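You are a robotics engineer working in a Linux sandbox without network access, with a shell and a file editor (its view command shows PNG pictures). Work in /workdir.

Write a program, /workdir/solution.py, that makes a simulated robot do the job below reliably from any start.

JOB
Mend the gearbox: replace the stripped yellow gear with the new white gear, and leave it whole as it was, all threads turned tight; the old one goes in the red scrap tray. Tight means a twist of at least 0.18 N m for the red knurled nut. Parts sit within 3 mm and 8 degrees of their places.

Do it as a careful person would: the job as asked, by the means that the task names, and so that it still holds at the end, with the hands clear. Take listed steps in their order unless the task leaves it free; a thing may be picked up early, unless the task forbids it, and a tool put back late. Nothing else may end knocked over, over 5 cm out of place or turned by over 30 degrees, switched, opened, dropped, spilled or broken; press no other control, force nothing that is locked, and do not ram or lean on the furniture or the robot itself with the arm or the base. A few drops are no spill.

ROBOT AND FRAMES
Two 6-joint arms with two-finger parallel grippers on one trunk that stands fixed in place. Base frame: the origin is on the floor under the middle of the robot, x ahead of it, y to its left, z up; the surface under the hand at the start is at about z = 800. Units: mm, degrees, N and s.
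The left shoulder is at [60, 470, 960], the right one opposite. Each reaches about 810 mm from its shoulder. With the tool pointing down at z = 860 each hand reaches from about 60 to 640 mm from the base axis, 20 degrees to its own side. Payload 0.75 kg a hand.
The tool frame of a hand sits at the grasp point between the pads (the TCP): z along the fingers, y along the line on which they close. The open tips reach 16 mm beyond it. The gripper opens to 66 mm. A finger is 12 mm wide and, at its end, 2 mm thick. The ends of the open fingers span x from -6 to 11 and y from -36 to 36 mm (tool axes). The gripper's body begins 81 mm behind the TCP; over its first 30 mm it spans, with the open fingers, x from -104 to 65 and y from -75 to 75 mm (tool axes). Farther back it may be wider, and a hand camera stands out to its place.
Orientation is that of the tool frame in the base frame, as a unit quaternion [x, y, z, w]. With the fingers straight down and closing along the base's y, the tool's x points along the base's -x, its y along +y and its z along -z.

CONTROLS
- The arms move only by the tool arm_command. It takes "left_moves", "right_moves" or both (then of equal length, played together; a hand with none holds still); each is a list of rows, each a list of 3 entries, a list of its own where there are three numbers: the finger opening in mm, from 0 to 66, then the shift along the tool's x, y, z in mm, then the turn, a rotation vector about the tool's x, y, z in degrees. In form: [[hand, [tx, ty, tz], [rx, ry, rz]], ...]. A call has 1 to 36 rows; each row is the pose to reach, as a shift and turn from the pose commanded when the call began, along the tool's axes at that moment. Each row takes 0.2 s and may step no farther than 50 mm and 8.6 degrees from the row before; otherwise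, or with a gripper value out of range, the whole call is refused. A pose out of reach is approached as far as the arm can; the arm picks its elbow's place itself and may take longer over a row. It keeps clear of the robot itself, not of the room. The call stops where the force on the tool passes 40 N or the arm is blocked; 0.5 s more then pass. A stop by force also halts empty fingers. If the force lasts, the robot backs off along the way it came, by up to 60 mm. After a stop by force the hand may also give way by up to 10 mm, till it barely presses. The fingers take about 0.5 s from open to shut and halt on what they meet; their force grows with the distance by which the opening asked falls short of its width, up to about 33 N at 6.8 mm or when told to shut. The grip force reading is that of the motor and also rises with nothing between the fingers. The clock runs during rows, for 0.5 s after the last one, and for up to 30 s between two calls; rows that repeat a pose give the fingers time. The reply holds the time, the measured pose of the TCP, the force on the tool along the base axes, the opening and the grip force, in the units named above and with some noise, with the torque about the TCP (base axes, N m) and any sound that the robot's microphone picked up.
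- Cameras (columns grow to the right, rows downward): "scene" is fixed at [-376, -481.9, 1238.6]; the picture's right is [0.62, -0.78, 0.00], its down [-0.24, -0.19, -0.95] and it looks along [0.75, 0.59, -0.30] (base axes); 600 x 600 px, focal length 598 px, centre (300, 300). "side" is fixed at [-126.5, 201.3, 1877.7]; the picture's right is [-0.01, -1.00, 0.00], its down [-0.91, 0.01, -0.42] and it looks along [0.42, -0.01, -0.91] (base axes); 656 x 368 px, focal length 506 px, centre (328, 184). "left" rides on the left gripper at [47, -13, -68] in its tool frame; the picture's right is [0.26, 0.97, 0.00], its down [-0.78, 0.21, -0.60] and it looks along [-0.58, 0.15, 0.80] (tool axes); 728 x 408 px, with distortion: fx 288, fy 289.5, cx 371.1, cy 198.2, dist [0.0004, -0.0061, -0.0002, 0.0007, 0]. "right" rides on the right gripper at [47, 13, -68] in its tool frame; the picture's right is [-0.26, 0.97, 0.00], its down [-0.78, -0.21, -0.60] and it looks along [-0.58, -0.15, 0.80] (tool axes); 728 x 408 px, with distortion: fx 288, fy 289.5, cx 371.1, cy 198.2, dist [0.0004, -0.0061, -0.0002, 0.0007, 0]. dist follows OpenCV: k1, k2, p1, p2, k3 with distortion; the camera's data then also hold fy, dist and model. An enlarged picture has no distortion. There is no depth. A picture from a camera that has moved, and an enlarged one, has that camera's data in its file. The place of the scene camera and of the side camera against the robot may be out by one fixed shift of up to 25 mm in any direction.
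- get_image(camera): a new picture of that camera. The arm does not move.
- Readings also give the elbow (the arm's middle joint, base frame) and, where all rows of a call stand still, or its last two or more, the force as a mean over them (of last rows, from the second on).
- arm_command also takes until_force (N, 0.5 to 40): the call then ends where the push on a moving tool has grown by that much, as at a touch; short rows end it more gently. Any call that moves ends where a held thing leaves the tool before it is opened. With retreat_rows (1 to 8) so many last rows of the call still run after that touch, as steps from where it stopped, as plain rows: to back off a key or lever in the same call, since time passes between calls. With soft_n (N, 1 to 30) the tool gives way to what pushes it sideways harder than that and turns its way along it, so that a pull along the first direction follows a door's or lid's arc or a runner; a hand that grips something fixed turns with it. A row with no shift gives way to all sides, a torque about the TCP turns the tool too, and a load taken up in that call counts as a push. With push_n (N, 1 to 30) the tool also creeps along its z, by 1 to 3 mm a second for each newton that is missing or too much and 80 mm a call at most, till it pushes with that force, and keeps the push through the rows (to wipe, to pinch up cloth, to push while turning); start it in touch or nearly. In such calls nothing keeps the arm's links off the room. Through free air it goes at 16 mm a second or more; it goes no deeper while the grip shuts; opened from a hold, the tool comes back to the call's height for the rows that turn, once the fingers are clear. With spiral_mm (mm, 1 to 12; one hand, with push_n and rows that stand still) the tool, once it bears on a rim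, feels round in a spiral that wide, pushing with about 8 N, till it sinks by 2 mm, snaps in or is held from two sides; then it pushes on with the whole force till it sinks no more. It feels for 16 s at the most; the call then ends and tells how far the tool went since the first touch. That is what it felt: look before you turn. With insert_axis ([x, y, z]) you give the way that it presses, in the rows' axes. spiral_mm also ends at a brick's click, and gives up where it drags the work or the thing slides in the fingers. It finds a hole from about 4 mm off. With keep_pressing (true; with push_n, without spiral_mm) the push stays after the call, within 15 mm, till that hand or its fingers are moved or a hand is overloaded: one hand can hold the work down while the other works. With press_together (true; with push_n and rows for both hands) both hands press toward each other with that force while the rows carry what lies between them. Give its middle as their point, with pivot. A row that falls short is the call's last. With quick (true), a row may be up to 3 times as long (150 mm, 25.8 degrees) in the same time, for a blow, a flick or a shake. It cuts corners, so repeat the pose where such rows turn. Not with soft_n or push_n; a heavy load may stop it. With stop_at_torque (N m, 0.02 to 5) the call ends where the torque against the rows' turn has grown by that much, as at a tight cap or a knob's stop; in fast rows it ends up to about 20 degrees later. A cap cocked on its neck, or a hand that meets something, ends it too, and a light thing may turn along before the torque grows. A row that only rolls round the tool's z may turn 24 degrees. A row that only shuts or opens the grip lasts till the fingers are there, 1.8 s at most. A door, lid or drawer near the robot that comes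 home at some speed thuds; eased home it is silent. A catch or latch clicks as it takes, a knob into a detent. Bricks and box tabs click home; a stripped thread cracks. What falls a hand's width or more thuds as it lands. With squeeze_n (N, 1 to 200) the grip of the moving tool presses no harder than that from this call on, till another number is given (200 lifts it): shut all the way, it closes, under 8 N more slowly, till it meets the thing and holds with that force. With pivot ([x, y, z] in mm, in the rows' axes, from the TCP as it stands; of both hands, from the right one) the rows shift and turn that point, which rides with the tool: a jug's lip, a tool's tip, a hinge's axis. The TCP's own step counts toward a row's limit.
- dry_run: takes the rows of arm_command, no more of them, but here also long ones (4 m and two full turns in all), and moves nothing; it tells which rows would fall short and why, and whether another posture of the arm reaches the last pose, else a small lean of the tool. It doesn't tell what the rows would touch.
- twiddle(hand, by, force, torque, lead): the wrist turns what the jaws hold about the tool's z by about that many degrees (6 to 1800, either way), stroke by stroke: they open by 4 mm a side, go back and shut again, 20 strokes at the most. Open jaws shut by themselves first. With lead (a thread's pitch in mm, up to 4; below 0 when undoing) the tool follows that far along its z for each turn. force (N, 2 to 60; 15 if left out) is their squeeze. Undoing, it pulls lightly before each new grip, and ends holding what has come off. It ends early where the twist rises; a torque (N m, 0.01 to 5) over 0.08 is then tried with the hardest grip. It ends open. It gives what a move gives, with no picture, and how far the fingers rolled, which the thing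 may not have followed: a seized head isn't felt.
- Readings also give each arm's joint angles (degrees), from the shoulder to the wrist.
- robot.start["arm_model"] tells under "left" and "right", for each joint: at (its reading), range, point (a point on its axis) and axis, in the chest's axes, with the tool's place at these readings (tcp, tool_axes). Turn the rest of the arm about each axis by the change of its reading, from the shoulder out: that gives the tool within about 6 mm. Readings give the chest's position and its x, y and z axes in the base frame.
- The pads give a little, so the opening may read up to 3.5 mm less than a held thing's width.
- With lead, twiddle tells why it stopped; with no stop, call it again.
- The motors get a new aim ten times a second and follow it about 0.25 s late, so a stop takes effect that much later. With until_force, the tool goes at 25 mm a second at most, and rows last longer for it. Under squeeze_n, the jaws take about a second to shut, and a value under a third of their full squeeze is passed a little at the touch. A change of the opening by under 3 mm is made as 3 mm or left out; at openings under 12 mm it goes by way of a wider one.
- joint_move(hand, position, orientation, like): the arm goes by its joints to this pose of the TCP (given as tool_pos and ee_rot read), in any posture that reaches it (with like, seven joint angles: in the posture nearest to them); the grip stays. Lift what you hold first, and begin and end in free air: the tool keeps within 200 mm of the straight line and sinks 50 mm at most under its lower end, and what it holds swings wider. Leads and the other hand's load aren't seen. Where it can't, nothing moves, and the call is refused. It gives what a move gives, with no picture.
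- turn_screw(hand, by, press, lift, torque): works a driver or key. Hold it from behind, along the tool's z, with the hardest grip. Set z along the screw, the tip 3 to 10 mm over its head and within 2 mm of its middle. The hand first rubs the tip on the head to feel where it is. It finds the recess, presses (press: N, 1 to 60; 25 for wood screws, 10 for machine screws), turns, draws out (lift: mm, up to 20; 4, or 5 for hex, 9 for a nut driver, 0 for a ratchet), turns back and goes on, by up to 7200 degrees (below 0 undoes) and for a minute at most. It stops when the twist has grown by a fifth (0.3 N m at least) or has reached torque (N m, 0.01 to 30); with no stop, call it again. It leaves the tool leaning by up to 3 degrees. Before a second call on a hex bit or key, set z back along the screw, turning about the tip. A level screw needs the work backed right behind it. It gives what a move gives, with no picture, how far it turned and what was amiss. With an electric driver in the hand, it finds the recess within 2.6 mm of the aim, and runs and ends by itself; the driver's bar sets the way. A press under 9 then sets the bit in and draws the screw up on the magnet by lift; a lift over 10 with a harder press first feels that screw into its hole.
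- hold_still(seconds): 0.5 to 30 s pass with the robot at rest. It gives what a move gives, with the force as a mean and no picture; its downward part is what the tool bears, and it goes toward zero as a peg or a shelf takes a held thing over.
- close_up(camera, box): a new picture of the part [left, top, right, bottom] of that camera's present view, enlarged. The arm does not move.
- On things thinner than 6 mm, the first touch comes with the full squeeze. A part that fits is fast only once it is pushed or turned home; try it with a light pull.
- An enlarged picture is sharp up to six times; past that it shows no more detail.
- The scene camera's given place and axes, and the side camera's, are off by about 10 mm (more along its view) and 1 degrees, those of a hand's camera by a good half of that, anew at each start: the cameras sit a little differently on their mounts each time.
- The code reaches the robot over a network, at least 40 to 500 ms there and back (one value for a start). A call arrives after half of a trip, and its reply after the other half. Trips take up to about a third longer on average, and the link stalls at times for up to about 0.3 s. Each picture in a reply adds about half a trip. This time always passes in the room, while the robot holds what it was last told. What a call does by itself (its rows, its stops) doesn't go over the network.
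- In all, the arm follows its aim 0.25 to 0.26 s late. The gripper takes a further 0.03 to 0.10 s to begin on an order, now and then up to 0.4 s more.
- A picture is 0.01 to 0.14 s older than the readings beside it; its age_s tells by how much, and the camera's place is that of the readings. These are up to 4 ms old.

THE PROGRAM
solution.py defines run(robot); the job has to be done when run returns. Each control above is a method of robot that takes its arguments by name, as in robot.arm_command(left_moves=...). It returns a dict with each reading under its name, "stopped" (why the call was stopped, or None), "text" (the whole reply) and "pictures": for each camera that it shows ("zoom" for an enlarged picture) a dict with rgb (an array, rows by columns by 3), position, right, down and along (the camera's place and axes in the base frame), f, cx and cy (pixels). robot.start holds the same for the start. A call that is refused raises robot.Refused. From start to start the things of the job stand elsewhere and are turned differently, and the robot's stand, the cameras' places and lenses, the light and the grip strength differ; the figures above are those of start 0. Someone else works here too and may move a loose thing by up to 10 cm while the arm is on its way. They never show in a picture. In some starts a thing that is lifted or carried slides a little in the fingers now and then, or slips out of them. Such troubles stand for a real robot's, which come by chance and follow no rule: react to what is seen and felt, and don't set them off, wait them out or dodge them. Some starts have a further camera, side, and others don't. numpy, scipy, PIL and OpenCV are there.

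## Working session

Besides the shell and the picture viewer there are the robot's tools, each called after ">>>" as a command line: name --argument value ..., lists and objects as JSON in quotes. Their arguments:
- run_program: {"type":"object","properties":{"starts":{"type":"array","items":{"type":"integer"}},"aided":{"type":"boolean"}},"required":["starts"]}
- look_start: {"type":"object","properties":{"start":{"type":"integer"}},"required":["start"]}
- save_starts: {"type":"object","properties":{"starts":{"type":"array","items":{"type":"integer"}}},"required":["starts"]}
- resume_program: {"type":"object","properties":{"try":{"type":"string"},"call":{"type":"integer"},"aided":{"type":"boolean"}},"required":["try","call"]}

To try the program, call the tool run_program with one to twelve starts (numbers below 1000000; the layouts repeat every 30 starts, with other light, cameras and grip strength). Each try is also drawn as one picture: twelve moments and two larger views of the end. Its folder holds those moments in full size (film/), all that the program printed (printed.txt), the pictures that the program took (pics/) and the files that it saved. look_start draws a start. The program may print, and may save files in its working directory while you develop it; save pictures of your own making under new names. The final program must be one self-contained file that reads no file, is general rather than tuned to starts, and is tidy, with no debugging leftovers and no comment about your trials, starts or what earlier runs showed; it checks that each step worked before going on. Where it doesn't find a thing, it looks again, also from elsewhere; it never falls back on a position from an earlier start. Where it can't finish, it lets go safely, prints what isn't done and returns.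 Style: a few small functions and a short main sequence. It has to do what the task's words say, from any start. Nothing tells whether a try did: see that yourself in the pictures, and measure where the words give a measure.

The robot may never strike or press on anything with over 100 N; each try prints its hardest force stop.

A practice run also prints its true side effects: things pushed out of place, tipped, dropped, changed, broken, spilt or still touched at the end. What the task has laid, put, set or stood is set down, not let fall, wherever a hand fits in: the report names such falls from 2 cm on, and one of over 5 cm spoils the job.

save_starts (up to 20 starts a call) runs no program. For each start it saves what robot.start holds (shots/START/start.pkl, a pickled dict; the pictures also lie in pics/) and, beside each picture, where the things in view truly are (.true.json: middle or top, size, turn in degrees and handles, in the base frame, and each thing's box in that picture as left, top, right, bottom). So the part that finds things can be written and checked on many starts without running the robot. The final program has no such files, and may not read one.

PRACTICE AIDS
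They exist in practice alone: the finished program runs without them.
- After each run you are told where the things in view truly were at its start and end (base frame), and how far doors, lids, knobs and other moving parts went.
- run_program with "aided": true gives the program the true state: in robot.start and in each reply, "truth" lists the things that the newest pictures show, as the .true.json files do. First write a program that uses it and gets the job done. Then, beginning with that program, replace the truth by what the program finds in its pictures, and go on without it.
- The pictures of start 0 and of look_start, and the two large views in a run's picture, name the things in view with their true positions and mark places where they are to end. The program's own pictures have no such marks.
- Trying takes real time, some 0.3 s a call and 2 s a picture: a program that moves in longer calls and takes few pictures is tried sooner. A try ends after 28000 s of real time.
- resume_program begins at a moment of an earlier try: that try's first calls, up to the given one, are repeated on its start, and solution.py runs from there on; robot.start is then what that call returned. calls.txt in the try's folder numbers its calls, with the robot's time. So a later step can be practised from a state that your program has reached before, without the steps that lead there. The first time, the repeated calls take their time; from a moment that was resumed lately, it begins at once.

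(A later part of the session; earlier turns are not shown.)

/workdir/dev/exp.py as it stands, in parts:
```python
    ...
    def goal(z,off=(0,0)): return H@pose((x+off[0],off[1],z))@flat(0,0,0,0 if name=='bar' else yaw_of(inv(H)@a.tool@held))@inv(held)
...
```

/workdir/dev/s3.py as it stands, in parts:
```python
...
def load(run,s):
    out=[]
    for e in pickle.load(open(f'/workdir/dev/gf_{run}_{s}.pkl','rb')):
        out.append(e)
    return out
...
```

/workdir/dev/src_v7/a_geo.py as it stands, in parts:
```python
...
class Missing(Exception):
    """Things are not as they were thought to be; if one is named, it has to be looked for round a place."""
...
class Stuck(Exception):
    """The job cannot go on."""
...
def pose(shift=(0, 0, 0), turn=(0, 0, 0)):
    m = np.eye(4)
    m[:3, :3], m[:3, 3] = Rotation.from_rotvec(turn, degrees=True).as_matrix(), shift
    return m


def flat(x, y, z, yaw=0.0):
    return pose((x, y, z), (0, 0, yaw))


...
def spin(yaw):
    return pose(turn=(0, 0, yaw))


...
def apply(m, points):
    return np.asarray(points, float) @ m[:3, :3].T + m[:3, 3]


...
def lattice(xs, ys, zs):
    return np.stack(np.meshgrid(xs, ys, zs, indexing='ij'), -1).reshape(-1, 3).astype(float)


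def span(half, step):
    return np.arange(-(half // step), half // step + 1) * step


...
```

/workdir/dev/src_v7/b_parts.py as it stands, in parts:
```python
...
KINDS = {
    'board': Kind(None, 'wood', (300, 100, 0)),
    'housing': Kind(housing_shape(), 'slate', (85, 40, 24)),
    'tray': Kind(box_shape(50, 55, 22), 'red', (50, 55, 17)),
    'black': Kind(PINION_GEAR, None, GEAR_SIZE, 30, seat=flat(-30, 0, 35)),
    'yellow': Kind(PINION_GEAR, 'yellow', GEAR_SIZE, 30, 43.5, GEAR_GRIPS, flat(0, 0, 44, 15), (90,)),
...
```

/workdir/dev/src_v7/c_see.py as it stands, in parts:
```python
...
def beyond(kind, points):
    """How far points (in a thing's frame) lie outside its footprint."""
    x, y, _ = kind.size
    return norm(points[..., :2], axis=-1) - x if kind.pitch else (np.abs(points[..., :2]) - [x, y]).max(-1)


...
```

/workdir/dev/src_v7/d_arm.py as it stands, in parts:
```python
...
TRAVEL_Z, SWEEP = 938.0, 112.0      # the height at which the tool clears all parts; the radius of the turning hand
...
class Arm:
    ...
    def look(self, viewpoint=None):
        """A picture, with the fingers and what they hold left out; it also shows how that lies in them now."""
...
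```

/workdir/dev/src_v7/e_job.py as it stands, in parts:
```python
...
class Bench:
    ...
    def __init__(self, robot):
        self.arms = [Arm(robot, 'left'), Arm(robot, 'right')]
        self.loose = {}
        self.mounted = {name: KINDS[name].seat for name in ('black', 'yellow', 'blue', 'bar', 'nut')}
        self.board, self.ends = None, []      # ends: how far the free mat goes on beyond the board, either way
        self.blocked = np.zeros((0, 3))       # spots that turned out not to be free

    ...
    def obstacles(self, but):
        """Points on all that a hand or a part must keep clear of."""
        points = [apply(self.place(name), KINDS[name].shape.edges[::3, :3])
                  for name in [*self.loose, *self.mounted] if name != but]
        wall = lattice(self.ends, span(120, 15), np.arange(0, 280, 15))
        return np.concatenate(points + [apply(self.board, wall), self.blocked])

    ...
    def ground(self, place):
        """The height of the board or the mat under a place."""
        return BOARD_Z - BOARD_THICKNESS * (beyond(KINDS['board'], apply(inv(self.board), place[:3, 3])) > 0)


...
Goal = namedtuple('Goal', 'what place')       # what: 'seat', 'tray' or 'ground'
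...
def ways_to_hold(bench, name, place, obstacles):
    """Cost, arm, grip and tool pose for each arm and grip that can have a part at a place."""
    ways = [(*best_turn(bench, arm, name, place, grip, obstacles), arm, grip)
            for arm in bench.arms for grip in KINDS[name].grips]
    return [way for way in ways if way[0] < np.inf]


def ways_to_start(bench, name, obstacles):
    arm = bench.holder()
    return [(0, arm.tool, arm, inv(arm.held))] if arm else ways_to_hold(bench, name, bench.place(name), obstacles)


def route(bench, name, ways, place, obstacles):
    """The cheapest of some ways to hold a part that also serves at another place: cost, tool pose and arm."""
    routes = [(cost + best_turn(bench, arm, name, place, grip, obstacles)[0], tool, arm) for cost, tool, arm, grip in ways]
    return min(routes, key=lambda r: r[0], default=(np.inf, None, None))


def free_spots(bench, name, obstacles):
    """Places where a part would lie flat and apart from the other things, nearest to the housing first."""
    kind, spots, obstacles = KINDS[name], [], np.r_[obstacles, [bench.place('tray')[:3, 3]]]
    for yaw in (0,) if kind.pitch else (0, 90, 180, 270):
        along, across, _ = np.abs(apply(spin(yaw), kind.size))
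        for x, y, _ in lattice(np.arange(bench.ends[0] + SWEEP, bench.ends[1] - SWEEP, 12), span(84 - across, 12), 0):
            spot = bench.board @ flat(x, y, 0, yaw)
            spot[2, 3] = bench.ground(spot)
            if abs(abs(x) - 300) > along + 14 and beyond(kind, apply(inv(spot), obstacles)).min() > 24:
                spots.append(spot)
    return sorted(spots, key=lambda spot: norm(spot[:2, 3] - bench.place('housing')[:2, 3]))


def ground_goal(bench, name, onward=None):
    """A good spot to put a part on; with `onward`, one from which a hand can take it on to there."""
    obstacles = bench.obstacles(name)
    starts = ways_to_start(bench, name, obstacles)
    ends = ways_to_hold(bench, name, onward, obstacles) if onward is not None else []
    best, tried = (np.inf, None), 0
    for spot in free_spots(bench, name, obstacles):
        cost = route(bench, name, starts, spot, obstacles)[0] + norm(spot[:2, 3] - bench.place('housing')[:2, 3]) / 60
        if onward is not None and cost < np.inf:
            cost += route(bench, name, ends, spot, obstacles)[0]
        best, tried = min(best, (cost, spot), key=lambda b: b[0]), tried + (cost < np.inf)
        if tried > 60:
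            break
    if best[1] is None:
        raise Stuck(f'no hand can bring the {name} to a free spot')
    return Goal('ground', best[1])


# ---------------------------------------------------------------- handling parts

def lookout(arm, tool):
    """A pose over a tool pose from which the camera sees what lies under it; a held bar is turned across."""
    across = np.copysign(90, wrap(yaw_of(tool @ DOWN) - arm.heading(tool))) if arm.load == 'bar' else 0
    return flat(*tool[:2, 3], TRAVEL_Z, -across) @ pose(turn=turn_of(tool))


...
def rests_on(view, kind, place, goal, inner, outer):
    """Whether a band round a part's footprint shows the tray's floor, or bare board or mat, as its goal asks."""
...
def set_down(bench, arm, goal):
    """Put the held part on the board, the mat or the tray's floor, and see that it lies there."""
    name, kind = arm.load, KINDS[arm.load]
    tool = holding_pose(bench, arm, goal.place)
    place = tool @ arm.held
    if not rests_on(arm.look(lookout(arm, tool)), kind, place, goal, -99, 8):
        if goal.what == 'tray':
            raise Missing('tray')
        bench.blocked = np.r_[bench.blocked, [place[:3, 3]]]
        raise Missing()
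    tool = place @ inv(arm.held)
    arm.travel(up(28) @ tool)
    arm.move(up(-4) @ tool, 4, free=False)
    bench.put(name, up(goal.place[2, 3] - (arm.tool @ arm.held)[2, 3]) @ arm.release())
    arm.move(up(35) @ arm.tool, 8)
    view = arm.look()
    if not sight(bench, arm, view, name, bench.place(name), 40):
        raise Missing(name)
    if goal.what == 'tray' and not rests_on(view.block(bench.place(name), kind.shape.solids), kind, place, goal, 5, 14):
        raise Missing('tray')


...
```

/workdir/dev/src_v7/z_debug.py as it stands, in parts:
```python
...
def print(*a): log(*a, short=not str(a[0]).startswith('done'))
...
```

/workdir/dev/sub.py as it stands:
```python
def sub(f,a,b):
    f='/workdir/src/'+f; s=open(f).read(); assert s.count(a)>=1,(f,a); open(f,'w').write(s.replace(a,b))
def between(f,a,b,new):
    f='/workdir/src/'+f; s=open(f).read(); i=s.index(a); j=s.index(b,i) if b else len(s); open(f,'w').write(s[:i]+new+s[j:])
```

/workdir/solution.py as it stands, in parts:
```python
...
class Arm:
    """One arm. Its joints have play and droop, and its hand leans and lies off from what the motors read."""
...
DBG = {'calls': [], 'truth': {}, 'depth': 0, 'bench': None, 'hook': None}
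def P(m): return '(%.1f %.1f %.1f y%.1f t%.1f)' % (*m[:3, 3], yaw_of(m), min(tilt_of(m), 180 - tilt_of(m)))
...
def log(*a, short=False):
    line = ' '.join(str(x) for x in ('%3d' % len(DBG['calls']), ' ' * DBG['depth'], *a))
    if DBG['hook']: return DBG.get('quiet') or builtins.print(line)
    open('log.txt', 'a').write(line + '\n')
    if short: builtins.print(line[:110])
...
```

```bash
cd /workdir && export OMP_NUM_THREADS=1 && python3 - <<'E'
import sys; sys.path.insert(0,'dev')
from sub import *
sub('e_job.py',"        self.blocked = np.zeros((0, 3))       # spots that turned out not to be free","        self.taken = []                       # spots that turned out not to be free")
sub('e_job.py',"points + [apply(self.board, wall), self.blocked]","points + [apply(self.board, wall)]")
between('e_job.py','def free_spots(','# ---------------------------------------------------------------- handling','''def free_spots(bench, name, obstacles):
    """Places where a part would lie flat and apart, each with a cost; the roomy ones near the housing come first."""
    kind, spots, obstacles = KINDS[name], [], np.r_[obstacles, [bench.place('tray')[:3, 3]]]
    for yaw in (0,) if kind.pitch else (0, 90, 180, 270):
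        along, across, _ = np.abs(apply(spin(yaw), kind.size))
        for x, y, _ in lattice(np.arange(bench.ends[0] + SWEEP, bench.ends[1] - SWEEP, 12), span(84 - across, 12), 0):
            spot = bench.board @ flat(x, y, 0, yaw)
            spot[2, 3] = bench.ground(spot)
            room = beyond(kind, apply(inv(spot), obstacles)).min()
            if room > 12 and abs(abs(x) - 300) > along + 14 and all(norm(spot - taken) > 20 for taken in bench.taken):
                spots.append((norm(spot[:2, 3] - bench.place('housing')[:2, 3]) / 60 + 8 * (room < 24), spot))
    return sorted(spots, key=lambda spot: spot[0])


def ground_goal(bench, name, onward=None):
    """A good spot to put a part on; with `onward`, one from which a hand can take it on to there."""
    obstacles = bench.obstacles(name)
    starts = ways_to_start(bench, name, obstacles)
    ends = ways_to_hold(bench, name, onward, obstacles) if onward is not None else []
    best, tried = (np.inf, None), 0
    for cost, spot in free_spots(bench, name, obstacles):
        if tried > 60 or cost > best[0]:
            break
        cost += route(bench, name, starts, spot, obstacles)[0]
        if onward is not None and cost < np.inf:
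            cost += route(bench, name, ends, spot, obstacles)[0]
        best, tried = min(best, (cost, spot), key=lambda b: b[0]), tried + (cost < np.inf)
    if best[1] is None:
        raise Stuck(f'no hand can bring the {name} to a free spot')
    return Goal('ground', best[1])


''')
sub('e_job.py','''    place = tool @ arm.held
    if not rests_on(arm.look(lookout(arm, tool)), kind, place, goal, -99, 8):
        if goal.what == 'tray':
            raise Missing('tray')
        bench.blocked = np.r_[bench.blocked, [place[:3, 3]]]
        raise Missing()
''','''    places = [pose(shift) @ tool @ arm.held for shift in sorted(lattice(span(10, 5), span(10, 5), 0), key=norm)]
    view = arm.look(lookout(arm, tool))
    place = next((place for place in places if rests_on(view, kind, place, goal, -99, 8)), None)
    if place is None:
        bench.taken.append(goal.place)
        raise Missing('tray' if goal.what == 'tray' else None)
''')
E
sh mk.sh; cd dev; timeout 550 python3 d3.py 25 24 20 4 13 22 2 27 29 15 1 | cut -c1-250
```

```text
1364 solution.py
25 |nut(448,-111) R21 l0 |bar(306,171) L19 l0 |blu(336,-343) R12 l0 |yel R25 l0 |whi L19 l0 |blu R12 l0 |bar L19 l0 |nut R21 l0 25s
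24 |nut(361,-353) R17 l0 |bar(481,-403) R16 l0 |blu(485,-128) R16 l0 |yel R23 l0 |whi L42 l20 |blu R16 l0 |bar R16 l0 |nut R17 l0 20s
20 |nut(353,201) L21 l5 |bar(386,-337) R20 l5 |blu(340,-422) R13 l0 |yel R28 l5 |whi L22 l5 |blu R13 l0 |bar R20 l5 |nut L21 l5 25s
 4 |nut(388,-86) R21 l0 |bar(357,-207) R19 l0 |blu(361,-3) R13 l0 |yel R24 l0 |whi R27 l15 |blu R13 l0 |bar R19 l0 |nut R21 l0 21s
13 |nut(279,34) L19 l0 |bar(262,310) L16 l0 |blu(381,348) L14 l0 |yel L40 l15 |whi L18 l0 |blu L14 l0 |bar L16 l0 |nut L19 l0 27s
22 |nut(329,-224) R21 l0 |bar(379,-355) R16 l0 |blu(413,-247) R13 l0 |yel R24 l0 |whi L27 l15 |blu R13 l0 |bar R16 l0 |nut R21 l0 16s
 2 |nut(284,-161) R21 l0 |bar(253,41) R17 l0 |blu(274,-234) R13 l0 |yel R24 l0 |whi R34 l20 |blu R13 l0 |bar R17 l0 |nut R21 l0 17s
27 |nut(433,-145) R21 l0 |bar(460,129) L22 l10 |blu(366,170) L23 l15 |yel R24 l0 |whi R24 l10 |blu L23 l15 |bar L22 l10 |nut R21 l0 17s
29 |nut(398,127) L21 l0 |bar(313,211) L18 l0 |blu(290,-329) R11 l0 |yel R23 l0 |whi L22 l5 |blu R11 l0 |bar L18 l0 |nut L21 l0 22s
15 |nut(282,257) L21 l0 |bar(341,341) L16 l0 |blu(378,281) L17 l0 |yel L46 l20 |whi L17 l0 |blu L17 l0 |bar L16 l0 |nut L21 l0 17s
 1 |nut(341,264) L17 l0 |bar(312,-34) L24 l0 |blu(352,204) L18 l0 |yel R39 l15 |whi L15 l0 |blu L18 l0 |bar L24 l0 |nut L17 l0 21s
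```

```bash
cd /workdir && sed -i 's/all(norm(spot - taken) > 20 for taken in bench.taken)/all(norm(gap_between(spot, m)) > 20 for m in bench.taken)/' src/e_job.py && cat > dev/sl.py <<'E'
import pickle,glob,sys,numpy as np
np.set_printoptions(suppress=True,precision=1,linewidth=200)
for f in sorted(glob.glob('/workdir/runs/02[0-9]_*/record.pkl')+glob.glob('/workdir/runs/03[0-9]_*/record.pkl')):
    s0,calls,moves=pickle.load(open(f,'rb'))
    for k,(n,kw,r) in enumerate(calls):
        if r.get('stopped') and 'left the tool' in str(r['stopped']):
            side='left' if 'left_moves' in kw else 'right'
            g=max(j for j in range(k) if calls[j][0]=='arm_command' and side+'_moves' in calls[j][1] and calls[j][1][side+'_moves'][-1][0]!=0)+1
            print(f.split('/')[3],k+1,side,r['stopped'][:18],'rows',len(kw[side+'_moves']),'grip call',g+1,'dt %.1f'%(r['t']-calls[g][2]['t']),'w0',calls[g][2][side+'_grip_width'],'from',calls[g][2][side+'_tool_pos'],'at',r[side+'_tool_pos'])
E
python3 dev/sl.py; grep -h "held " runs/02[345]_*/log.txt | sed 's/.*held \([a-z]*\).*change \[\(.*\)\]/\1 \2/' | awk '{d=sqrt($2*$2+$4*$4); t=sqrt($5*$5+$6*$6); if (d>2.5||t>4) print}' | head -40
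```

```text
021_start1 170 right stopped in row 7 ( rows 15 grip call 169 dt 2.7 w0 43.4 from [396.2, 52.2, 868.8] at [396.2, 50.4, 892.5]
021_start1 612 left stopped in row 4 ( rows 4 grip call 590 dt 32.9 w0 25.3 from [394.3, 50.6, 911.9] at [382.1, 37.4, 912.1]
021_start11 741 right stopped in row 4 ( rows 4 grip call 711 dt 49.9 w0 25.9 from [391.8, -73.7, 909.8] at [405.0, -84.4, 910.1]
021_start3 130 left stopped in row 7 ( rows 13 grip call 129 dt 2.2 w0 43.4 from [407.5, 17.2, 879.2] at [407.1, 18.1, 900.9]
021_start6 264 right stopped in row 5 ( rows 8 grip call 193 dt 191.4 w0 43.6 from [305.3, -183.3, 871.1] at [307.7, -43.4, 1015.2]
023_start22 114 right stopped in row 7 ( rows 18 grip call 110 dt 8.7 w0 21.8 from [342.5, -82.1, 897.1] at [359.1, -201.9, 938.3]
024_start20 43 left stopped in row 5 ( rows 6 grip call 43 dt 0.0 w0 39.1 from [399.5, 8.3, 907.6] at [399.5, 8.3, 907.6]
yellow  2.3  0.2  3.3  0.2 -0.7 -0. 
114   STOPPED stopped in row 7 (right hand): the held thing left the tool; the commanded pose is now the measured one
yellow 1.3 0.  4.1 0.1 6.1 0.1
 43   STOPPED stopped in row 5 (left hand): the held thing left the tool; the commanded pose is now the measured one
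bar  1.1  0.   2.8 -0.1 -0.2  0.1
bar -1.   0.   2.5 -0.   0.3  0.1
nut  0.8  0.1 -2.7 -0.   0.8 -2.2
blue  0.   0.1  4.  -0.1 -0.  -4.3
nut  0.3  0.   3.4 -0.   2.7  2.4
bar  0.  -0.2  3.  -0.  -0.4  0. 
white -0.3  0.2  3.1 -0.6 -0.3  0.3
nut  0.4  0.   3.5 -0.1  2.4  1.9
```

```bash
cd /workdir && cp -r src dev/src_v8 && cat > dev/zz_drop.py <<'E'


# ---------------------------------------------------------------- DEV: let parts fall on purpose
_command, _hold = Arm.command, Arm.hold
DROP = {'rng': None, 'rows': None, 'n': 0}
def hold(arm, name, place):
    _hold(arm, name, place)
    if DROP['rng'] is None: DROP['rng'] = np.random.default_rng(int(abs(sum(arm.robot.start['left_tool_pos']) * 977 + sum(arm.robot.start['right_tool_pos']) * 131)))
    rng = DROP['rng']
    DROP['rows'] = int(rng.uniform(10, 50)) if rng.random() < 0.4 and DROP['n'] < 3 else None
def command(arm, rows, aim, **o):
    if arm.load and DROP['rows'] is not None and not DBG['hook']:
        if DROP['rows'] < len(rows) - 3:
            j, DROP['rows'] = max(DROP['rows'], 0), None; DROP['n'] += 1
            rows = rows[:j] + [[KINDS[arm.load].width + 12, *r[1:]] for r in rows[j:j + 3]]
            _command(arm, rows + rows[-1:], arm.q.copy()); arm.aim = arm.q.copy()
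            log('DROP', arm.load, P(arm.tool @ arm.held), short=True)
            rows, aim = [[0, [0, 0, 0], [0, 0, 0]]] * 3, arm.aim
        else: DROP['rows'] -= len(rows)
    return _command(arm, rows, aim, **o)
Arm.command, Arm.hold = command, hold
E
cat > mk.sh <<'E'
cd /workdir
if [ "$1" = final ]; then cat src/[a-y]_*.py > solution.py; else cat src/*.py > solution.py; fi
if [ "$1" = drop ]; then cat dev/zz_drop.py >> solution.py; fi
python3 -m py_compile solution.py && wc -l solution.py
E
sh mk.sh drop
```

```text
1385 solution.py
```

>>> run_program --starts '[55,60,62,65,66,68,69,71,74,76,78,83]' --aided true

```text
start 55: the program ran to its end; ended at 1236 s after 569 calls; force stops 0; side effects: none; picture: runs/026_start55/film.png
truly, at the start (base frame, mm): gearbox housing middle [367.0, -1.0, 854.0], turned -108.0 degrees; black gear middle [377.0, 27.0, 853.0], turned -108.0 degrees; white gear middle [380.0, 232.0, 818.0], turned -86.0 degrees; blue gear middle [358.0, -30.0, 871.0], turned -108.0 degrees; bridge bar middle [367.0, -1.0, 886.0], turned -108.0 degrees; red knurled nut middle [367.0, -1.0, 898.0], turned -108.0 degrees; stripped yellow gear middle [367.0, -1.0, 862.0], turned -108.0 degrees; scrap top [411.0, -230.0, 813.0], turned -88.0 degrees; red scrap tray middle [411.0, -230.0, 820.0], turned -88.0 degrees; plywood work board middle [384.0, 9.0, 804.0], turned -88.0 degrees; blue motor shaft middle [640.0, 114.0, 835.0], turned to 0.0 degrees (shut 0.0, open 360.0); black cross connector middle [628.0, -162.0, 810.0], turned -74.0 degrees; super glue tube middle [599.0, -298.0, 805.0], turned 118.0 degrees; big cardboard offcut middle [595.0, 319.0, 802.0], turned -88.0 degrees; blue turntable motor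 middle [657.0, 128.0, 817.0], turned 38.0 degrees; super glue tube cap middle [626.0, -284.0, 806.0], turned 118.0 degrees
truly, at the end (base frame, mm): gearbox housing middle [368.0, -3.0, 854.0], turned -109.0 degrees; black gear middle [378.0, 25.0, 853.0], turned -109.0 degrees; white gear middle [368.0, -3.0, 862.0], turned 72.0 degrees; blue gear middle [358.0, -32.0, 871.0], turned -118.0 degrees; bridge bar middle [367.0, -3.0, 886.0], turned -109.0 degrees; red knurled nut middle [368.0, -3.0, 899.0], turned 2.0 degrees; stripped yellow gear middle [414.0, -228.0, 822.0], turned -131.0 degrees; scrap top [411.0, -230.0, 813.0], turned -88.0 degrees; gearbox leaflet middle [392.0, 545.0, 933.0], turned -89.0 degrees; red scrap tray middle [411.0, -230.0, 820.0], turned -88.0 degrees
truly, parts that move: blue motor shaft turns from 0 (shut) to 360 (open) degrees: 0 at the start, 0 to 0 on the way, 0 at the end; right turn button turns from 0 (shut) to 90 (open) degrees: -0 at the start, -0 to -0 on the way, -0 at the end
110   DROP nut (361.1 -84.2 917.3 y175.2 t0.9)
111   MISSING nut [('command', 1384), ('command', 550)]
153   DROP nut (440.6 -134.2 840.6 y-147.9 t0.3)
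154   MISSING nut [('command', 1384), ('command', 550)]
174   DROP nut (438.8 -138.6 913.4 y-148.1 t0.6)
175   MISSING nut [('command', 1384), ('command', 550)]
566  stopped: it does not work, try after try. Not done: tighten the nut
569  calls 569 pictures 153 real 1741 s cpu 179

start 60: the program ran to its end; ended at 641 s after 195 calls; force stops 0; side effects: none; picture: runs/026_start60/film.png
truly, at the start (base frame, mm): gearbox housing middle [392.0, -71.0, 854.0], turned -102.0 degrees; black gear middle [398.0, -41.0, 853.0], turned -102.0 degrees; white gear middle [316.0, 196.0, 818.0], turned 83.0 degrees; blue gear middle [386.0, -100.0, 871.0], turned -102.0 degrees; bridge bar middle [392.0, -71.0, 886.0], turned -102.0 degrees; red knurled nut middle [392.0, -71.0, 898.0], turned -102.0 degrees; stripped yellow gear middle [392.0, -71.0, 862.0], turned -102.0 degrees; scrap top [390.0, -239.0, 813.0], turned -90.0 degrees; plywood work board middle [372.0, 1.0, 804.0], turned -90.0 degrees; red scrap tray middle [390.0, -239.0, 820.0], turned -90.0 degrees; blue motor shaft middle [640.0, 114.0, 835.0], turned to 0.0 degrees (shut 0.0, open 360.0); super glue tube middle [599.0, -298.0, 805.0], turned 118.0 degrees; blue turntable motor middle [657.0, 127.0, 817.0], turned 38.0 degrees; super glue tube cap middle [626.0, -284.0, 806.0], turned 118.0 degrees; black cross connector middle [628.0, -162.0, 810.0], turned -74.0 degrees; pencil middle [625.0, -425.0, 804.0], turned -76.0 degrees
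truly, at the end (base frame, mm): gearbox housing middle [392.0, -71.0, 854.0], turned -102.0 degrees; black gear middle [399.0, -42.0, 853.0], turned -102.0 degrees; white gear middle [316.0, 196.0, 818.0], turned 83.0 degrees; blue gear middle [386.0, -100.0, 871.0], turned -102.0 degrees; bridge bar middle [322.0, -4.0, 813.0], turned -141.0 degrees; red knurled nut middle [309.0, -347.0, 808.0], turned -109.0 degrees; stripped yellow gear middle [393.0, -71.0, 862.0], turned -102.0 degrees; scrap top [390.0, -239.0, 813.0], turned -90.0 degrees; gearbox leaflet middle [371.0, 542.0, 933.0], turned -88.0 degrees; red scrap tray middle [390.0, -239.0, 820.0], turned -90.0 degrees
truly, parts that move: blue motor shaft turns from 0 (shut) to 360 (open) degrees: 0 at the start, 0 to 0 on the way, 0 at the end
125   DROP bar (306.6 21.5 919.7 y-171.7 t0.3)
126   MISSING bar [('command', 1384), ('command', 550)]
139   MISSING None [('take', 1014), ('reach_round', 1006)]
144   MISSING None [('take', 1014), ('reach_round', 1006)]
149   MISSING None [('take', 1014), ('reach_round', 1006)]
154   MISSING None [('take', 1014), ('reach_round', 1006)]
161   MISSING None [('take', 1014), ('reach_round', 1006)]
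166   MISSING None [('take', 1014), ('reach_round', 1006)]
173   MISSING None [('take', 1014), ('reach_round', 1006)]
178   MISSING None [('take', 1014), ('reach_round', 1006)]
183   MISSING None [('take', 1014), ('reach_round', 1006)]
188   MISSING None [('take', 1014), ('reach_round', 1006)]
193   MISSING None [('take', 1014), ('reach_round', 1006)]
193  stopped: it does not work, try after try. Not done: put the bar aside; put the blue gear aside; scrap the
195  calls 195 pictures 53 real 970 s cpu 135

start 62: the program ran to its end; ended at 1033 s after 414 calls; force stops 0; side effects: none; picture: runs/026_start62/film.png
truly, at the start (base frame, mm): gearbox housing middle [361.0, -99.0, 854.0], turned -82.0 degrees; black gear middle [357.0, -70.0, 853.0], turned -82.0 degrees; white gear middle [309.0, 131.0, 818.0], turned 42.0 degrees; blue gear middle [365.0, -129.0, 871.0], turned -82.0 degrees; bridge bar middle [361.0, -99.0, 886.0], turned -82.0 degrees; red knurled nut middle [361.0, -99.0, 898.0], turned -82.0 degrees; stripped yellow gear middle [361.0, -99.0, 862.0], turned -82.0 degrees; scrap top [359.0, -336.0, 813.0], turned -88.0 degrees; plywood work board middle [330.0, -97.0, 804.0], turned -88.0 degrees; red scrap tray middle [359.0, -336.0, 820.0], turned -88.0 degrees; blue motor shaft middle [590.0, 64.0, 835.0], turned to 0.0 degrees (shut 0.0, open 360.0); blue turntable motor middle [607.0, 78.0, 817.0], turned 38.0 degrees; super glue tube middle [549.0, -348.0, 805.0], turned 118.0 degrees; big cardboard offcut middle [545.0, 269.0, 802.0], turned -88.0 degrees; super glue tube cap middle [576.0, -334.0, 806.0], turned 118.0 degrees; cardboard disc middle [649.0, -49.0, 804.0], turned -90.0 degrees
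truly, at the end (base frame, mm): gearbox housing middle [360.0, -100.0, 854.0], turned -82.0 degrees; black gear middle [356.0, -71.0, 853.0], turned -82.0 degrees; white gear middle [360.0, -100.0, 862.0], turned 128.0 degrees; blue gear middle [364.0, -130.0, 871.0], turned -82.0 degrees; bridge bar middle [360.0, -100.0, 886.0], turned -82.0 degrees; red knurled nut middle [360.0, -100.0, 898.0], turned 23.0 degrees; stripped yellow gear middle [361.0, -335.0, 822.0], turned -132.0 degrees; scrap top [359.0, -336.0, 813.0], turned -88.0 degrees; gearbox leaflet middle [320.0, 491.0, 933.0], turned -89.0 degrees; red scrap tray middle [359.0, -336.0, 820.0], turned -88.0 degrees; big cardboard offcut middle [545.0, 269.0, 802.0], turned -88.0 degrees; plywood work board middle [330.0, -97.0, 804.0], turned -88.0 degrees; super glue tube middle [549.0, -348.0, 805.0], turned 118.0 degrees
truly, parts that move: blue motor shaft turns from 0 (shut) to 360 (open) degrees: 0 at the start, 0 to 0 on the way, 0 at the end; right turn button turns from 0 (shut) to 90 (open) degrees: -0 at the start, -0 to -0 on the way, -0 at the end
 95   DROP nut (358.9 -96.7 916.4 y-88.1 t0.7)
 96   MISSING nut [('command', 1384), ('command', 550)]
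111   DROP nut (282.4 -153.3 831.8 y-178.1 t0.4)
112   MISSING nut [('command', 1384), ('command', 550)]
218   DROP white (313.4 115.3 914.2 y4.0 t2.2)
219   MISSING white [('command', 1384), ('command', 550)]
414  calls 414 pictures 119 real 1587 s cpu 144

start 65: the program ran to its end; ended at 153 s after 47 calls; force stops 0; side effects: none; picture: runs/026_start65/film.png
truly, at the start (base frame, mm): gearbox housing middle [321.0, 26.0, 854.0], turned -73.0 degrees; black gear middle [312.0, 55.0, 853.0], turned -73.0 degrees; white gear middle [316.0, 211.0, 818.0], turned -4.0 degrees; blue gear middle [330.0, -2.0, 871.0], turned -73.0 degrees; bridge bar middle [321.0, 26.0, 886.0], turned -73.0 degrees; red knurled nut middle [321.0, 26.0, 898.0], turned -73.0 degrees; stripped yellow gear middle [321.0, 26.0, 862.0], turned -73.0 degrees; scrap top [359.0, -189.0, 813.0], turned -90.0 degrees; red scrap tray middle [359.0, -189.0, 820.0], turned -90.0 degrees; plywood work board middle [339.0, 51.0, 804.0], turned -90.0 degrees; super glue tube middle [549.0, -248.0, 805.0], turned 118.0 degrees; black cross connector middle [578.0, -112.0, 810.0], turned -74.0 degrees; blue motor shaft middle [590.0, 164.0, 835.0], turned to 0.0 degrees (shut 0.0, open 360.0); super glue tube cap middle [576.0, -234.0, 806.0], turned 118.0 degrees; blue turntable motor middle [607.0, 178.0, 817.0], turned 38.0 degrees; big cardboard offcut middle [545.0, 369.0, 802.0], turned -88.0 degrees
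truly, at the end (base frame, mm): gearbox housing middle [321.0, 26.0, 854.0], turned -73.0 degrees; black gear middle [312.0, 55.0, 853.0], turned -73.0 degrees; white gear middle [316.0, 211.0, 818.0], turned -4.0 degrees; blue gear middle [330.0, -2.0, 871.0], turned -73.0 degrees; bridge bar middle [321.0, 26.0, 886.0], turned -73.0 degrees; red knurled nut middle [321.0, 26.0, 898.0], turned -73.0 degrees; stripped yellow gear middle [321.0, 26.0, 862.0], turned -73.0 degrees; scrap top [359.0, -189.0, 813.0], turned -90.0 degrees; gearbox leaflet middle [335.0, 577.0, 933.0], turned -90.0 degrees; red scrap tray middle [359.0, -189.0, 820.0], turned -90.0 degrees; big cardboard offcut middle [545.0, 369.0, 802.0], turned -88.0 degrees; small cardboard offcut middle [542.0, -509.0, 802.0], turned 1.0 degrees
truly, parts that move: blue motor shaft turns from 0 (shut) to 360 (open) degrees: 0 at the start, 0 to 0 on the way, 0 at the end
 45  stopped: the housing cannot be found. Not done: find the parts; undo the nut; put the nut aside; put the 
 47  calls 47 pictures 18 real 397 s cpu 60

start 66: the program ran to its end; ended at 959 s after 419 calls; force stops 0; side effects: none; picture: runs/026_start66/film.png
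truly, at the start (base frame, mm): gearbox housing middle [307.0, -191.0, 854.0], turned -77.0 degrees; black gear middle [301.0, -161.0, 853.0], turned -77.0 degrees; white gear middle [299.0, 76.0, 818.0], turned 95.0 degrees; blue gear middle [314.0, -220.0, 871.0], turned -77.0 degrees; bridge bar middle [307.0, -191.0, 886.0], turned -77.0 degrees; red knurled nut middle [307.0, -191.0, 898.0], turned -77.0 degrees; stripped yellow gear middle [307.0, -191.0, 862.0], turned -77.0 degrees; scrap top [343.0, -350.0, 813.0], turned -92.0 degrees; gearbox leaflet middle [334.0, 492.0, 933.0], turned -92.0 degrees; red scrap tray middle [343.0, -350.0, 820.0], turned -92.0 degrees; big cardboard offcut middle [545.0, 269.0, 802.0], turned -88.0 degrees; motor lead connector middle [565.0, 566.0, 805.0], turned -32.0 degrees; motor lead middle [528.0, 722.0, 811.0]; plywood work board middle [331.0, -110.0, 804.0], turned -92.0 degrees; left turn button middle [662.0, 491.0, 835.0], turned to 0.0 degrees (shut 0.0, open 90.0); super glue tube middle [549.0, -348.0, 805.0], turned 118.0 degrees
truly, at the end (base frame, mm): gearbox housing middle [307.0, -191.0, 854.0], turned -77.0 degrees; black gear middle [301.0, -161.0, 853.0], turned -77.0 degrees; white gear middle [308.0, -191.0, 862.0], turned 135.0 degrees; blue gear middle [314.0, -220.0, 871.0], turned -107.0 degrees; bridge bar middle [308.0, -191.0, 886.0], turned -77.0 degrees; red knurled nut middle [307.0, -191.0, 898.0], turned -49.0 degrees; stripped yellow gear middle [344.0, -349.0, 822.0], turned 133.0 degrees; scrap top [344.0, -350.0, 813.0], turned -92.0 degrees; gearbox leaflet middle [334.0, 492.0, 933.0], turned -92.0 degrees; red scrap tray middle [344.0, -350.0, 820.0], turned -92.0 degrees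; big cardboard offcut middle [545.0, 269.0, 802.0], turned -88.0 degrees; plywood work board middle [331.0, -110.0, 804.0], turned -92.0 degrees; super glue tube middle [549.0, -348.0, 805.0], turned 118.0 degrees
truly, parts that move: left turn button turns from 0 (shut) to 90 (open) degrees: 0 at the start, 0 to 0 on the way, 0 at the end; right turn button turns from 0 (shut) to 90 (open) degrees: -0 at the start, -0 to -0 on the way, -0 at the end; blue motor shaft turns from 0 (shut) to 360 (open) degrees: 0 at the start, 0 to 0 on the way, -0 at the end; glue stick in the gun slides from 0 (shut) to 72 (open) mm: 0 at the start, 0 to 0 on the way, 0 at the end
157   DROP yellow (316.2 -201.2 1004.3 y-145.9 t0.3)
158   MISSING yellow [('command', 1384), ('command', 550)]
178  DROP yellow (486.9 3.9 937.3 y-146.4 t0.3)
206  DROP yellow (352.3 -132.7 1002.3 y-159.1 t13.7)
419  calls 419 pictures 124 real 1534 s cpu 139

start 68: the program ran to its end; ended at 728 s after 278 calls; force stops 0; side effects: gb worn was dropped, not set down; picture: runs/026_start68/film.png
truly, at the start (base frame, mm): gearbox housing middle [341.0, -28.0, 854.0], turned -93.0 degrees; black gear middle [342.0, 2.0, 853.0], turned -93.0 degrees; white gear middle [352.0, 131.0, 818.0], turned -37.0 degrees; blue gear middle [339.0, -58.0, 871.0], turned -93.0 degrees; bridge bar middle [341.0, -28.0, 886.0], turned -93.0 degrees; red knurled nut middle [341.0, -28.0, 898.0], turned -93.0 degrees; stripped yellow gear middle [341.0, -28.0, 862.0], turned -93.0 degrees; scrap top [404.0, -271.0, 813.0], turned -88.0 degrees; red scrap tray middle [404.0, -271.0, 820.0], turned -88.0 degrees; plywood work board middle [376.0, -31.0, 804.0], turned -88.0 degrees; black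 cross connector middle [628.0, -162.0, 810.0], turned -74.0 degrees; super glue tube middle [599.0, -298.0, 805.0], turned 118.0 degrees; super glue tube cap middle [626.0, -284.0, 806.0], turned 118.0 degrees; blue motor shaft middle [640.0, 114.0, 835.0], turned to 0.0 degrees (shut 0.0, open 360.0)
truly, at the end (base frame, mm): gearbox housing middle [341.0, -27.0, 854.0], turned -93.0 degrees; black gear middle [343.0, 2.0, 853.0], turned -93.0 degrees; white gear middle [352.0, 131.0, 818.0], turned -37.0 degrees; blue gear middle [336.0, -386.0, 809.0], turned -104.0 degrees; bridge bar middle [445.0, 54.0, 813.0], turned -88.0 degrees; red knurled nut middle [442.0, -144.0, 817.0], turned 165.0 degrees; stripped yellow gear middle [416.0, -39.0, 820.0], turned -64.0 degrees; scrap top [404.0, -271.0, 813.0], turned -88.0 degrees; gearbox leaflet middle [380.0, 545.0, 933.0], turned -89.0 degrees; red scrap tray middle [404.0, -271.0, 820.0], turned -88.0 degrees
truly, parts that move: blue motor shaft turns from 0 (shut) to 360 (open) degrees: 0 at the start, 0 to 0 on the way, 0 at the end
157  DROP yellow (363.7 -66.1 1001.9 y-116.7 t0.5)
276  stopped: the yellow cannot be found. Not done: scrap the yellow gear; fit the white gear; refit the blue 
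278  calls 278 pictures 95 real 1056 s cpu 114

start 69: the program ran to its end; ended at 1229 s after 576 calls; force stops 0; side effects: none; picture: runs/026_start69/film.png
truly, at the start (base frame, mm): gearbox housing middle [402.0, -45.0, 854.0], turned -90.0 degrees; black gear middle [402.0, -15.0, 853.0], turned -90.0 degrees; white gear middle [334.0, 140.0, 818.0], turned -152.0 degrees; blue gear middle [402.0, -75.0, 871.0], turned -90.0 degrees; bridge bar middle [402.0, -45.0, 886.0], turned -90.0 degrees; red knurled nut middle [402.0, -45.0, 898.0], turned -90.0 degrees; stripped yellow gear middle [402.0, -45.0, 862.0], turned -90.0 degrees; scrap top [405.0, -201.0, 813.0], turned -91.0 degrees; plywood work board middle [389.0, 39.0, 804.0], turned -91.0 degrees; red scrap tray middle [405.0, -201.0, 820.0], turned -91.0 degrees; super glue tube middle [599.0, -248.0, 805.0], turned 118.0 degrees; super glue tube cap middle [626.0, -234.0, 806.0], turned 118.0 degrees; blue motor shaft middle [640.0, 164.0, 835.0], turned to 0.0 degrees (shut 0.0, open 360.0); black cross connector middle [628.0, -112.0, 810.0], turned -74.0 degrees
truly, at the end (base frame, mm): gearbox housing middle [402.0, -45.0, 854.0], turned -90.0 degrees; black gear middle [401.0, -15.0, 853.0], turned -90.0 degrees; white gear middle [402.0, -45.0, 862.0], turned -180.0 degrees; blue gear middle [402.0, -75.0, 871.0], turned -105.0 degrees; bridge bar middle [401.0, -46.0, 886.0], turned -90.0 degrees; red knurled nut middle [395.0, -42.0, 905.0], turned -154.0 degrees; stripped yellow gear middle [408.0, -199.0, 822.0], turned -136.0 degrees; scrap top [405.0, -201.0, 813.0], turned -91.0 degrees; gearbox leaflet middle [373.0, 575.0, 933.0], turned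 -89.0 degrees; red scrap tray middle [405.0, -201.0, 820.0], turned -91.0 degrees
truly, parts that move: blue motor shaft turns from 0 (shut) to 360 (open) degrees: 0 at the start, 0 to 0 on the way, 0 at the end
118   DROP bar (396.3 -44.4 914.4 y-89.8 t1.1)
119   MISSING bar [('command', 1384), ('command', 550)]
207   DROP white (332.9 136.1 909.1 y12.7 t0.3)
208   MISSING white [('command', 1384), ('command', 550)]
233   MISSING None [('slip_on', 1083), ('check_housing', 972)]
299   MISSING None [('slip_on', 1083), ('check_housing', 972)]
324   DROP nut (399.5 -44.2 915.6 y150.0 t0.5)
325   MISSING nut [('command', 1384), ('command', 550)]
331   MISSING nut [('reach_round', 999), ('check_mounted', 991)]
388   MISSING nut [('slip_on', 1098), ('check_mounted', 991)]
574  stopped: the nut cannot be found. Not done: put the nut on; tighten the nut
576  calls 576 pictures 223 real 1605 s cpu 159

start 71: the program ran to its end; ended at 634 s after 294 calls; force stops 0; side effects: none; picture: runs/026_start71/film.png
truly, at the start (base frame, mm): gearbox housing middle [393.0, -74.0, 854.0], turned -100.0 degrees; black gear middle [398.0, -45.0, 853.0], turned -100.0 degrees; white gear middle [369.0, 185.0, 818.0], turned 43.0 degrees; blue gear middle [388.0, -104.0, 871.0], turned -100.0 degrees; bridge bar middle [393.0, -74.0, 886.0], turned -100.0 degrees; red knurled nut middle [393.0, -74.0, 898.0], turned -100.0 degrees; stripped yellow gear middle [393.0, -74.0, 862.0], turned -100.0 degrees; scrap top [409.0, -261.0, 813.0], turned -90.0 degrees; plywood work board middle [389.0, -21.0, 804.0], turned -90.0 degrees; red scrap tray middle [409.0, -261.0, 820.0], turned -90.0 degrees; blue motor shaft middle [640.0, 114.0, 835.0], turned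 to 0.0 degrees (shut 0.0, open 360.0); super glue tube middle [599.0, -298.0, 805.0], turned 118.0 degrees; blue turntable motor middle [657.0, 127.0, 817.0], turned 38.0 degrees; super glue tube cap middle [626.0, -284.0, 806.0], turned 118.0 degrees; black cross connector middle [628.0, -162.0, 810.0], turned -74.0 degrees; big cardboard offcut middle [595.0, 319.0, 802.0], turned -88.0 degrees
truly, at the end (base frame, mm): gearbox housing middle [393.0, -74.0, 854.0], turned -100.0 degrees; black gear middle [399.0, -45.0, 853.0], turned -100.0 degrees; white gear middle [369.0, 185.0, 818.0], turned 43.0 degrees; blue gear middle [389.0, -104.0, 871.0], turned -100.0 degrees; bridge bar middle [393.0, -73.0, 886.0], turned -100.0 degrees; red knurled nut middle [470.0, -203.0, 822.0], turned -96.0 degrees; stripped yellow gear middle [394.0, -74.0, 862.0], turned -100.0 degrees; scrap top [409.0, -261.0, 813.0], turned -90.0 degrees; gearbox leaflet middle [366.0, 545.0, 933.0], turned -91.0 degrees; red scrap tray middle [409.0, -261.0, 820.0], turned -90.0 degrees
truly, parts that move: blue motor shaft turns from 0 (shut) to 360 (open) degrees: 0 at the start, 0 to 0 on the way, 0 at the end
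 96   DROP nut (381.5 -136.6 914.1 y-125.3 t0.0)
 97   MISSING nut [('command', 1384), ('command', 550)]
292  stopped: the nut cannot be found. Not done: put the nut aside; put the bar aside; put the blue gear aside
294  calls 294 pictures 145 real 968 s cpu 109

start 74: the program ran to its end; ended at 1053 s after 423 calls; force stops 0; side effects: none; picture: runs/026_start74/film.png
truly, at the start (base frame, mm): gearbox housing middle [324.0, -61.0, 854.0], turned -68.0 degrees; black gear middle [313.0, -33.0, 853.0], turned -68.0 degrees; white gear middle [380.0, 144.0, 818.0], turned -21.0 degrees; blue gear middle [335.0, -89.0, 871.0], turned -68.0 degrees; bridge bar middle [324.0, -61.0, 886.0], turned -68.0 degrees; red knurled nut middle [324.0, -61.0, 898.0], turned -68.0 degrees; stripped yellow gear middle [324.0, -61.0, 862.0], turned -68.0 degrees; scrap top [346.0, -234.0, 813.0], turned -92.0 degrees; red scrap tray middle [346.0, -234.0, 820.0], turned -92.0 degrees; plywood work board middle [334.0, 6.0, 804.0], turned -92.0 degrees; super glue tube middle [549.0, -298.0, 805.0], turned 118.0 degrees; black cross connector middle [578.0, -162.0, 810.0], turned -74.0 degrees; blue motor shaft middle [590.0, 114.0, 835.0], turned to 0.0 degrees (shut 0.0, open 360.0); super glue tube cap middle [576.0, -284.0, 806.0], turned 118.0 degrees; blue turntable motor middle [607.0, 127.0, 817.0], turned 38.0 degrees; pencil middle [575.0, -425.0, 804.0], turned -76.0 degrees
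truly, at the end (base frame, mm): gearbox housing middle [325.0, -60.0, 854.0], turned -68.0 degrees; black gear middle [313.0, -33.0, 853.0], turned -68.0 degrees; white gear middle [324.0, -61.0, 862.0], turned -38.0 degrees; blue gear middle [336.0, -88.0, 871.0], turned -8.0 degrees; bridge bar middle [324.0, -60.0, 886.0], turned -68.0 degrees; red knurled nut middle [325.0, -60.0, 898.0], turned -41.0 degrees; stripped yellow gear middle [348.0, -227.0, 822.0], turned -108.0 degrees; scrap top [346.0, -234.0, 813.0], turned -92.0 degrees; gearbox leaflet middle [335.0, 546.0, 933.0], turned -91.0 degrees; red scrap tray middle [346.0, -234.0, 820.0], turned -92.0 degrees; big cardboard offcut middle [545.0, 319.0, 802.0], turned -88.0 degrees
truly, parts that move: blue motor shaft turns from 0 (shut) to 360 (open) degrees: 0 at the start, 0 to 0 on the way, 0 at the end; glue stick in the gun slides from 0 (shut) to 72 (open) mm: 0 at the start, 0 to 0 on the way, 0 at the end; right turn button turns from 0 (shut) to 90 (open) degrees: -0 at the start, -0 to -0 on the way, -0 at the end
143   DROP blue (380.2 -383.3 874.3 y-92.3 t0.7)
144   MISSING blue [('command', 1384), ('command', 550)]
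157   MISSING blue [('take', 1014), ('reach_round', 1004)]
287   DROP bar (268.1 159.1 878.7 y-92.3 t0.3)
288   MISSING bar [('command', 1384), ('command', 550)]
423  calls 423 pictures 120 real 1614 s cpu 159

start 76: the program ran to its end; ended at 890 s after 400 calls; force stops 0; side effects: none; picture: runs/026_start76/film.png
truly, at the start (base frame, mm): gearbox housing middle [391.0, -62.0, 854.0], turned -118.0 degrees; black gear middle [406.0, -35.0, 853.0], turned -118.0 degrees; white gear middle [343.0, 182.0, 818.0], turned 104.0 degrees; blue gear middle [377.0, -88.0, 871.0], turned -118.0 degrees; bridge bar middle [391.0, -62.0, 886.0], turned -118.0 degrees; red knurled nut middle [391.0, -62.0, 898.0], turned -118.0 degrees; stripped yellow gear middle [391.0, -62.0, 862.0], turned -118.0 degrees; scrap top [405.0, -240.0, 813.0], turned -90.0 degrees; plywood work board middle [385.0, 0.0, 804.0], turned -90.0 degrees; red scrap tray middle [405.0, -240.0, 820.0], turned -90.0 degrees; blue motor shaft middle [640.0, 114.0, 835.0], turned to 0.0 degrees (shut 0.0, open 360.0); blue turntable motor middle [657.0, 127.0, 817.0], turned 38.0 degrees; big cardboard offcut middle [595.0, 319.0, 802.0], turned -88.0 degrees; super glue tube middle [599.0, -298.0, 805.0], turned 118.0 degrees; black cross connector middle [628.0, -162.0, 810.0], turned -74.0 degrees; super glue tube cap middle [626.0, -284.0, 806.0], turned 118.0 degrees
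truly, at the end (base frame, mm): gearbox housing middle [391.0, -62.0, 854.0], turned -119.0 degrees; black gear middle [406.0, -36.0, 853.0], turned -119.0 degrees; white gear middle [391.0, -62.0, 862.0], turned -58.0 degrees; blue gear middle [377.0, -88.0, 871.0], turned 91.0 degrees; bridge bar middle [392.0, -61.0, 886.0], turned -119.0 degrees; red knurled nut middle [391.0, -62.0, 898.0], turned -164.0 degrees; stripped yellow gear middle [403.0, -234.0, 822.0], turned -136.0 degrees; scrap top [402.0, -236.0, 813.0], turned -90.0 degrees; gearbox leaflet middle [387.0, 550.0, 933.0], turned -89.0 degrees; red scrap tray middle [402.0, -236.0, 820.0], turned -90.0 degrees
truly, parts that move: blue motor shaft turns from 0 (shut) to 360 (open) degrees: 0 at the start, 0 to 0 on the way, 0 at the end
162   DROP yellow (388.2 -59.9 902.1 y-103.2 t0.9)
163   MISSING yellow [('command', 1384), ('command', 550)]
400  calls 400 pictures 103 real 1443 s cpu 119

start 78: the program ran to its end; ended at 1134 s after 457 calls; force stops 0; side effects: none; picture: runs/026_start78/film.png
truly, at the start (base frame, mm): gearbox housing middle [358.0, 38.0, 854.0], turned -84.0 degrees; black gear middle [354.0, 68.0, 853.0], turned -84.0 degrees; white gear middle [317.0, 235.0, 818.0], turned 147.0 degrees; blue gear middle [361.0, 9.0, 871.0], turned -84.0 degrees; bridge bar middle [358.0, 38.0, 886.0], turned -84.0 degrees; red knurled nut middle [358.0, 38.0, 898.0], turned -84.0 degrees; stripped yellow gear middle [358.0, 38.0, 862.0], turned -84.0 degrees; scrap top [409.0, -179.0, 813.0], turned -91.0 degrees; plywood work board middle [391.0, 61.0, 804.0], turned -91.0 degrees; red scrap tray middle [409.0, -179.0, 820.0], turned -91.0 degrees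; black cross connector middle [628.0, -112.0, 810.0], turned -74.0 degrees
truly, at the end (base frame, mm): gearbox housing middle [357.0, 39.0, 854.0], turned -85.0 degrees; black gear middle [354.0, 68.0, 853.0], turned -85.0 degrees; white gear middle [357.0, 39.0, 862.0], turned -114.0 degrees; blue gear middle [360.0, 8.0, 871.0], turned 96.0 degrees; bridge bar middle [357.0, 38.0, 886.0], turned -85.0 degrees; red knurled nut middle [357.0, 39.0, 898.0], turned -71.0 degrees; stripped yellow gear middle [412.0, -178.0, 822.0], turned -130.0 degrees; scrap top [409.0, -179.0, 813.0], turned -91.0 degrees; gearbox leaflet middle [378.0, 605.0, 933.0], turned -87.0 degrees; red scrap tray middle [409.0, -179.0, 820.0], turned -91.0 degrees
truly, parts that move: blue motor shaft turns from 0 (shut) to 360 (open) degrees: 0 at the start, 0 to 0 on the way, 0 at the end; right turn button turns from 0 (shut) to 90 (open) degrees: -0 at the start, -0 to -0 on the way, -0 at the end
124   DROP bar (382.6 151.2 921.8 y-41.8 t0.2)
125   MISSING bar [('command', 1384), ('command', 550)]
134   MISSING None [('take', 1014), ('reach_round', 1006)]
173   DROP blue (456.1 -75.6 882.2 y-60.8 t0.5)
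174   MISSING blue [('command', 1384), ('command', 550)]
246   DROP white (318.1 237.5 900.3 y12.3 t0.1)
247   MISSING white [('command', 1384), ('command', 550)]
269   MISSING None [('slip_on', 1083), ('check_housing', 972)]
303   MISSING None [('slip_on', 1083), ('check_housing', 972)]
330   MISSING None [('slip_on', 1083), ('check_housing', 972)]
349   MISSING None [('take', 1014), ('reach_round', 1006)]
457  calls 457 pictures 129 real 1701 s cpu 177

start 83: the program ran to its end; ended at 841 s after 370 calls; force stops 0; side effects: none; picture: runs/026_start83/film.png
truly, at the start (base frame, mm): gearbox housing middle [342.0, 62.0, 854.0], turned -96.0 degrees; black gear middle [345.0, 92.0, 853.0], turned -96.0 degrees; white gear middle [249.0, 270.0, 818.0], turned 1.0 degrees; blue gear middle [339.0, 33.0, 871.0], turned -96.0 degrees; bridge bar middle [342.0, 62.0, 886.0], turned -96.0 degrees; red knurled nut middle [342.0, 62.0, 898.0], turned -96.0 degrees; stripped yellow gear middle [342.0, 62.0, 862.0], turned -96.0 degrees; scrap top [345.0, -157.0, 813.0], turned -89.0 degrees; red scrap tray middle [345.0, -157.0, 820.0], turned -89.0 degrees; plywood work board middle [321.0, 83.0, 804.0], turned -89.0 degrees; super glue tube middle [549.0, -198.0, 805.0], turned 118.0 degrees; black cross connector middle [578.0, -62.0, 810.0], turned -74.0 degrees; super glue tube cap middle [576.0, -184.0, 806.0], turned 118.0 degrees; blue motor shaft middle [590.0, 214.0, 835.0], turned to 0.0 degrees (shut 0.0, open 360.0); blue turntable motor middle [607.0, 227.0, 817.0], turned 38.0 degrees; pencil middle [575.0, -325.0, 804.0], turned -76.0 degrees
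truly, at the end (base frame, mm): gearbox housing middle [342.0, 62.0, 854.0], turned -96.0 degrees; black gear middle [345.0, 92.0, 853.0], turned -96.0 degrees; white gear middle [284.0, 157.0, 829.0], turned 100.0 degrees; blue gear middle [252.0, -90.0, 818.0], turned -176.0 degrees; bridge bar middle [364.0, 254.0, 813.0], turned 87.0 degrees; red knurled nut middle [266.0, 142.0, 817.0], turned -83.0 degrees; stripped yellow gear middle [352.0, -159.0, 822.0], turned -78.0 degrees; scrap top [345.0, -157.0, 813.0], turned -89.0 degrees; gearbox leaflet middle [322.0, 613.0, 933.0], turned -88.0 degrees; red scrap tray middle [345.0, -157.0, 820.0], turned -89.0 degrees; big cardboard offcut middle [545.0, 419.0, 802.0], turned -88.0 degrees; small cardboard offcut middle [541.0, -459.0, 802.0], turned 1.0 degrees; plywood work board middle [322.0, 83.0, 804.0], turned -89.0 degrees
truly, parts that move: blue motor shaft turns from 0 (shut) to 360 (open) degrees: 0 at the start, 0 to 0 on the way, 0 at the end; right turn button turns from 0 (shut) to 90 (open) degrees: -0 at the start, -0 to -0 on the way, -0 at the end
107   DROP nut (265.6 160.3 877.9 y150.3 t0.4)
108   MISSING nut [('command', 1384), ('command', 550)]
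161   DROP blue (257.7 -49.0 920.7 y101.6 t0.4)
162   MISSING blue [('command', 1384), ('command', 550)]
230   DROP white (299.3 148.6 920.1 y89.2 t0.9)
231   MISSING white [('command', 1384), ('command', 550)]
368  stopped: the white cannot be found. Not done: fit the white gear; refit the blue gear; refit the bar; put
370  calls 370 pictures 136 real 1234 s cpu 162
```

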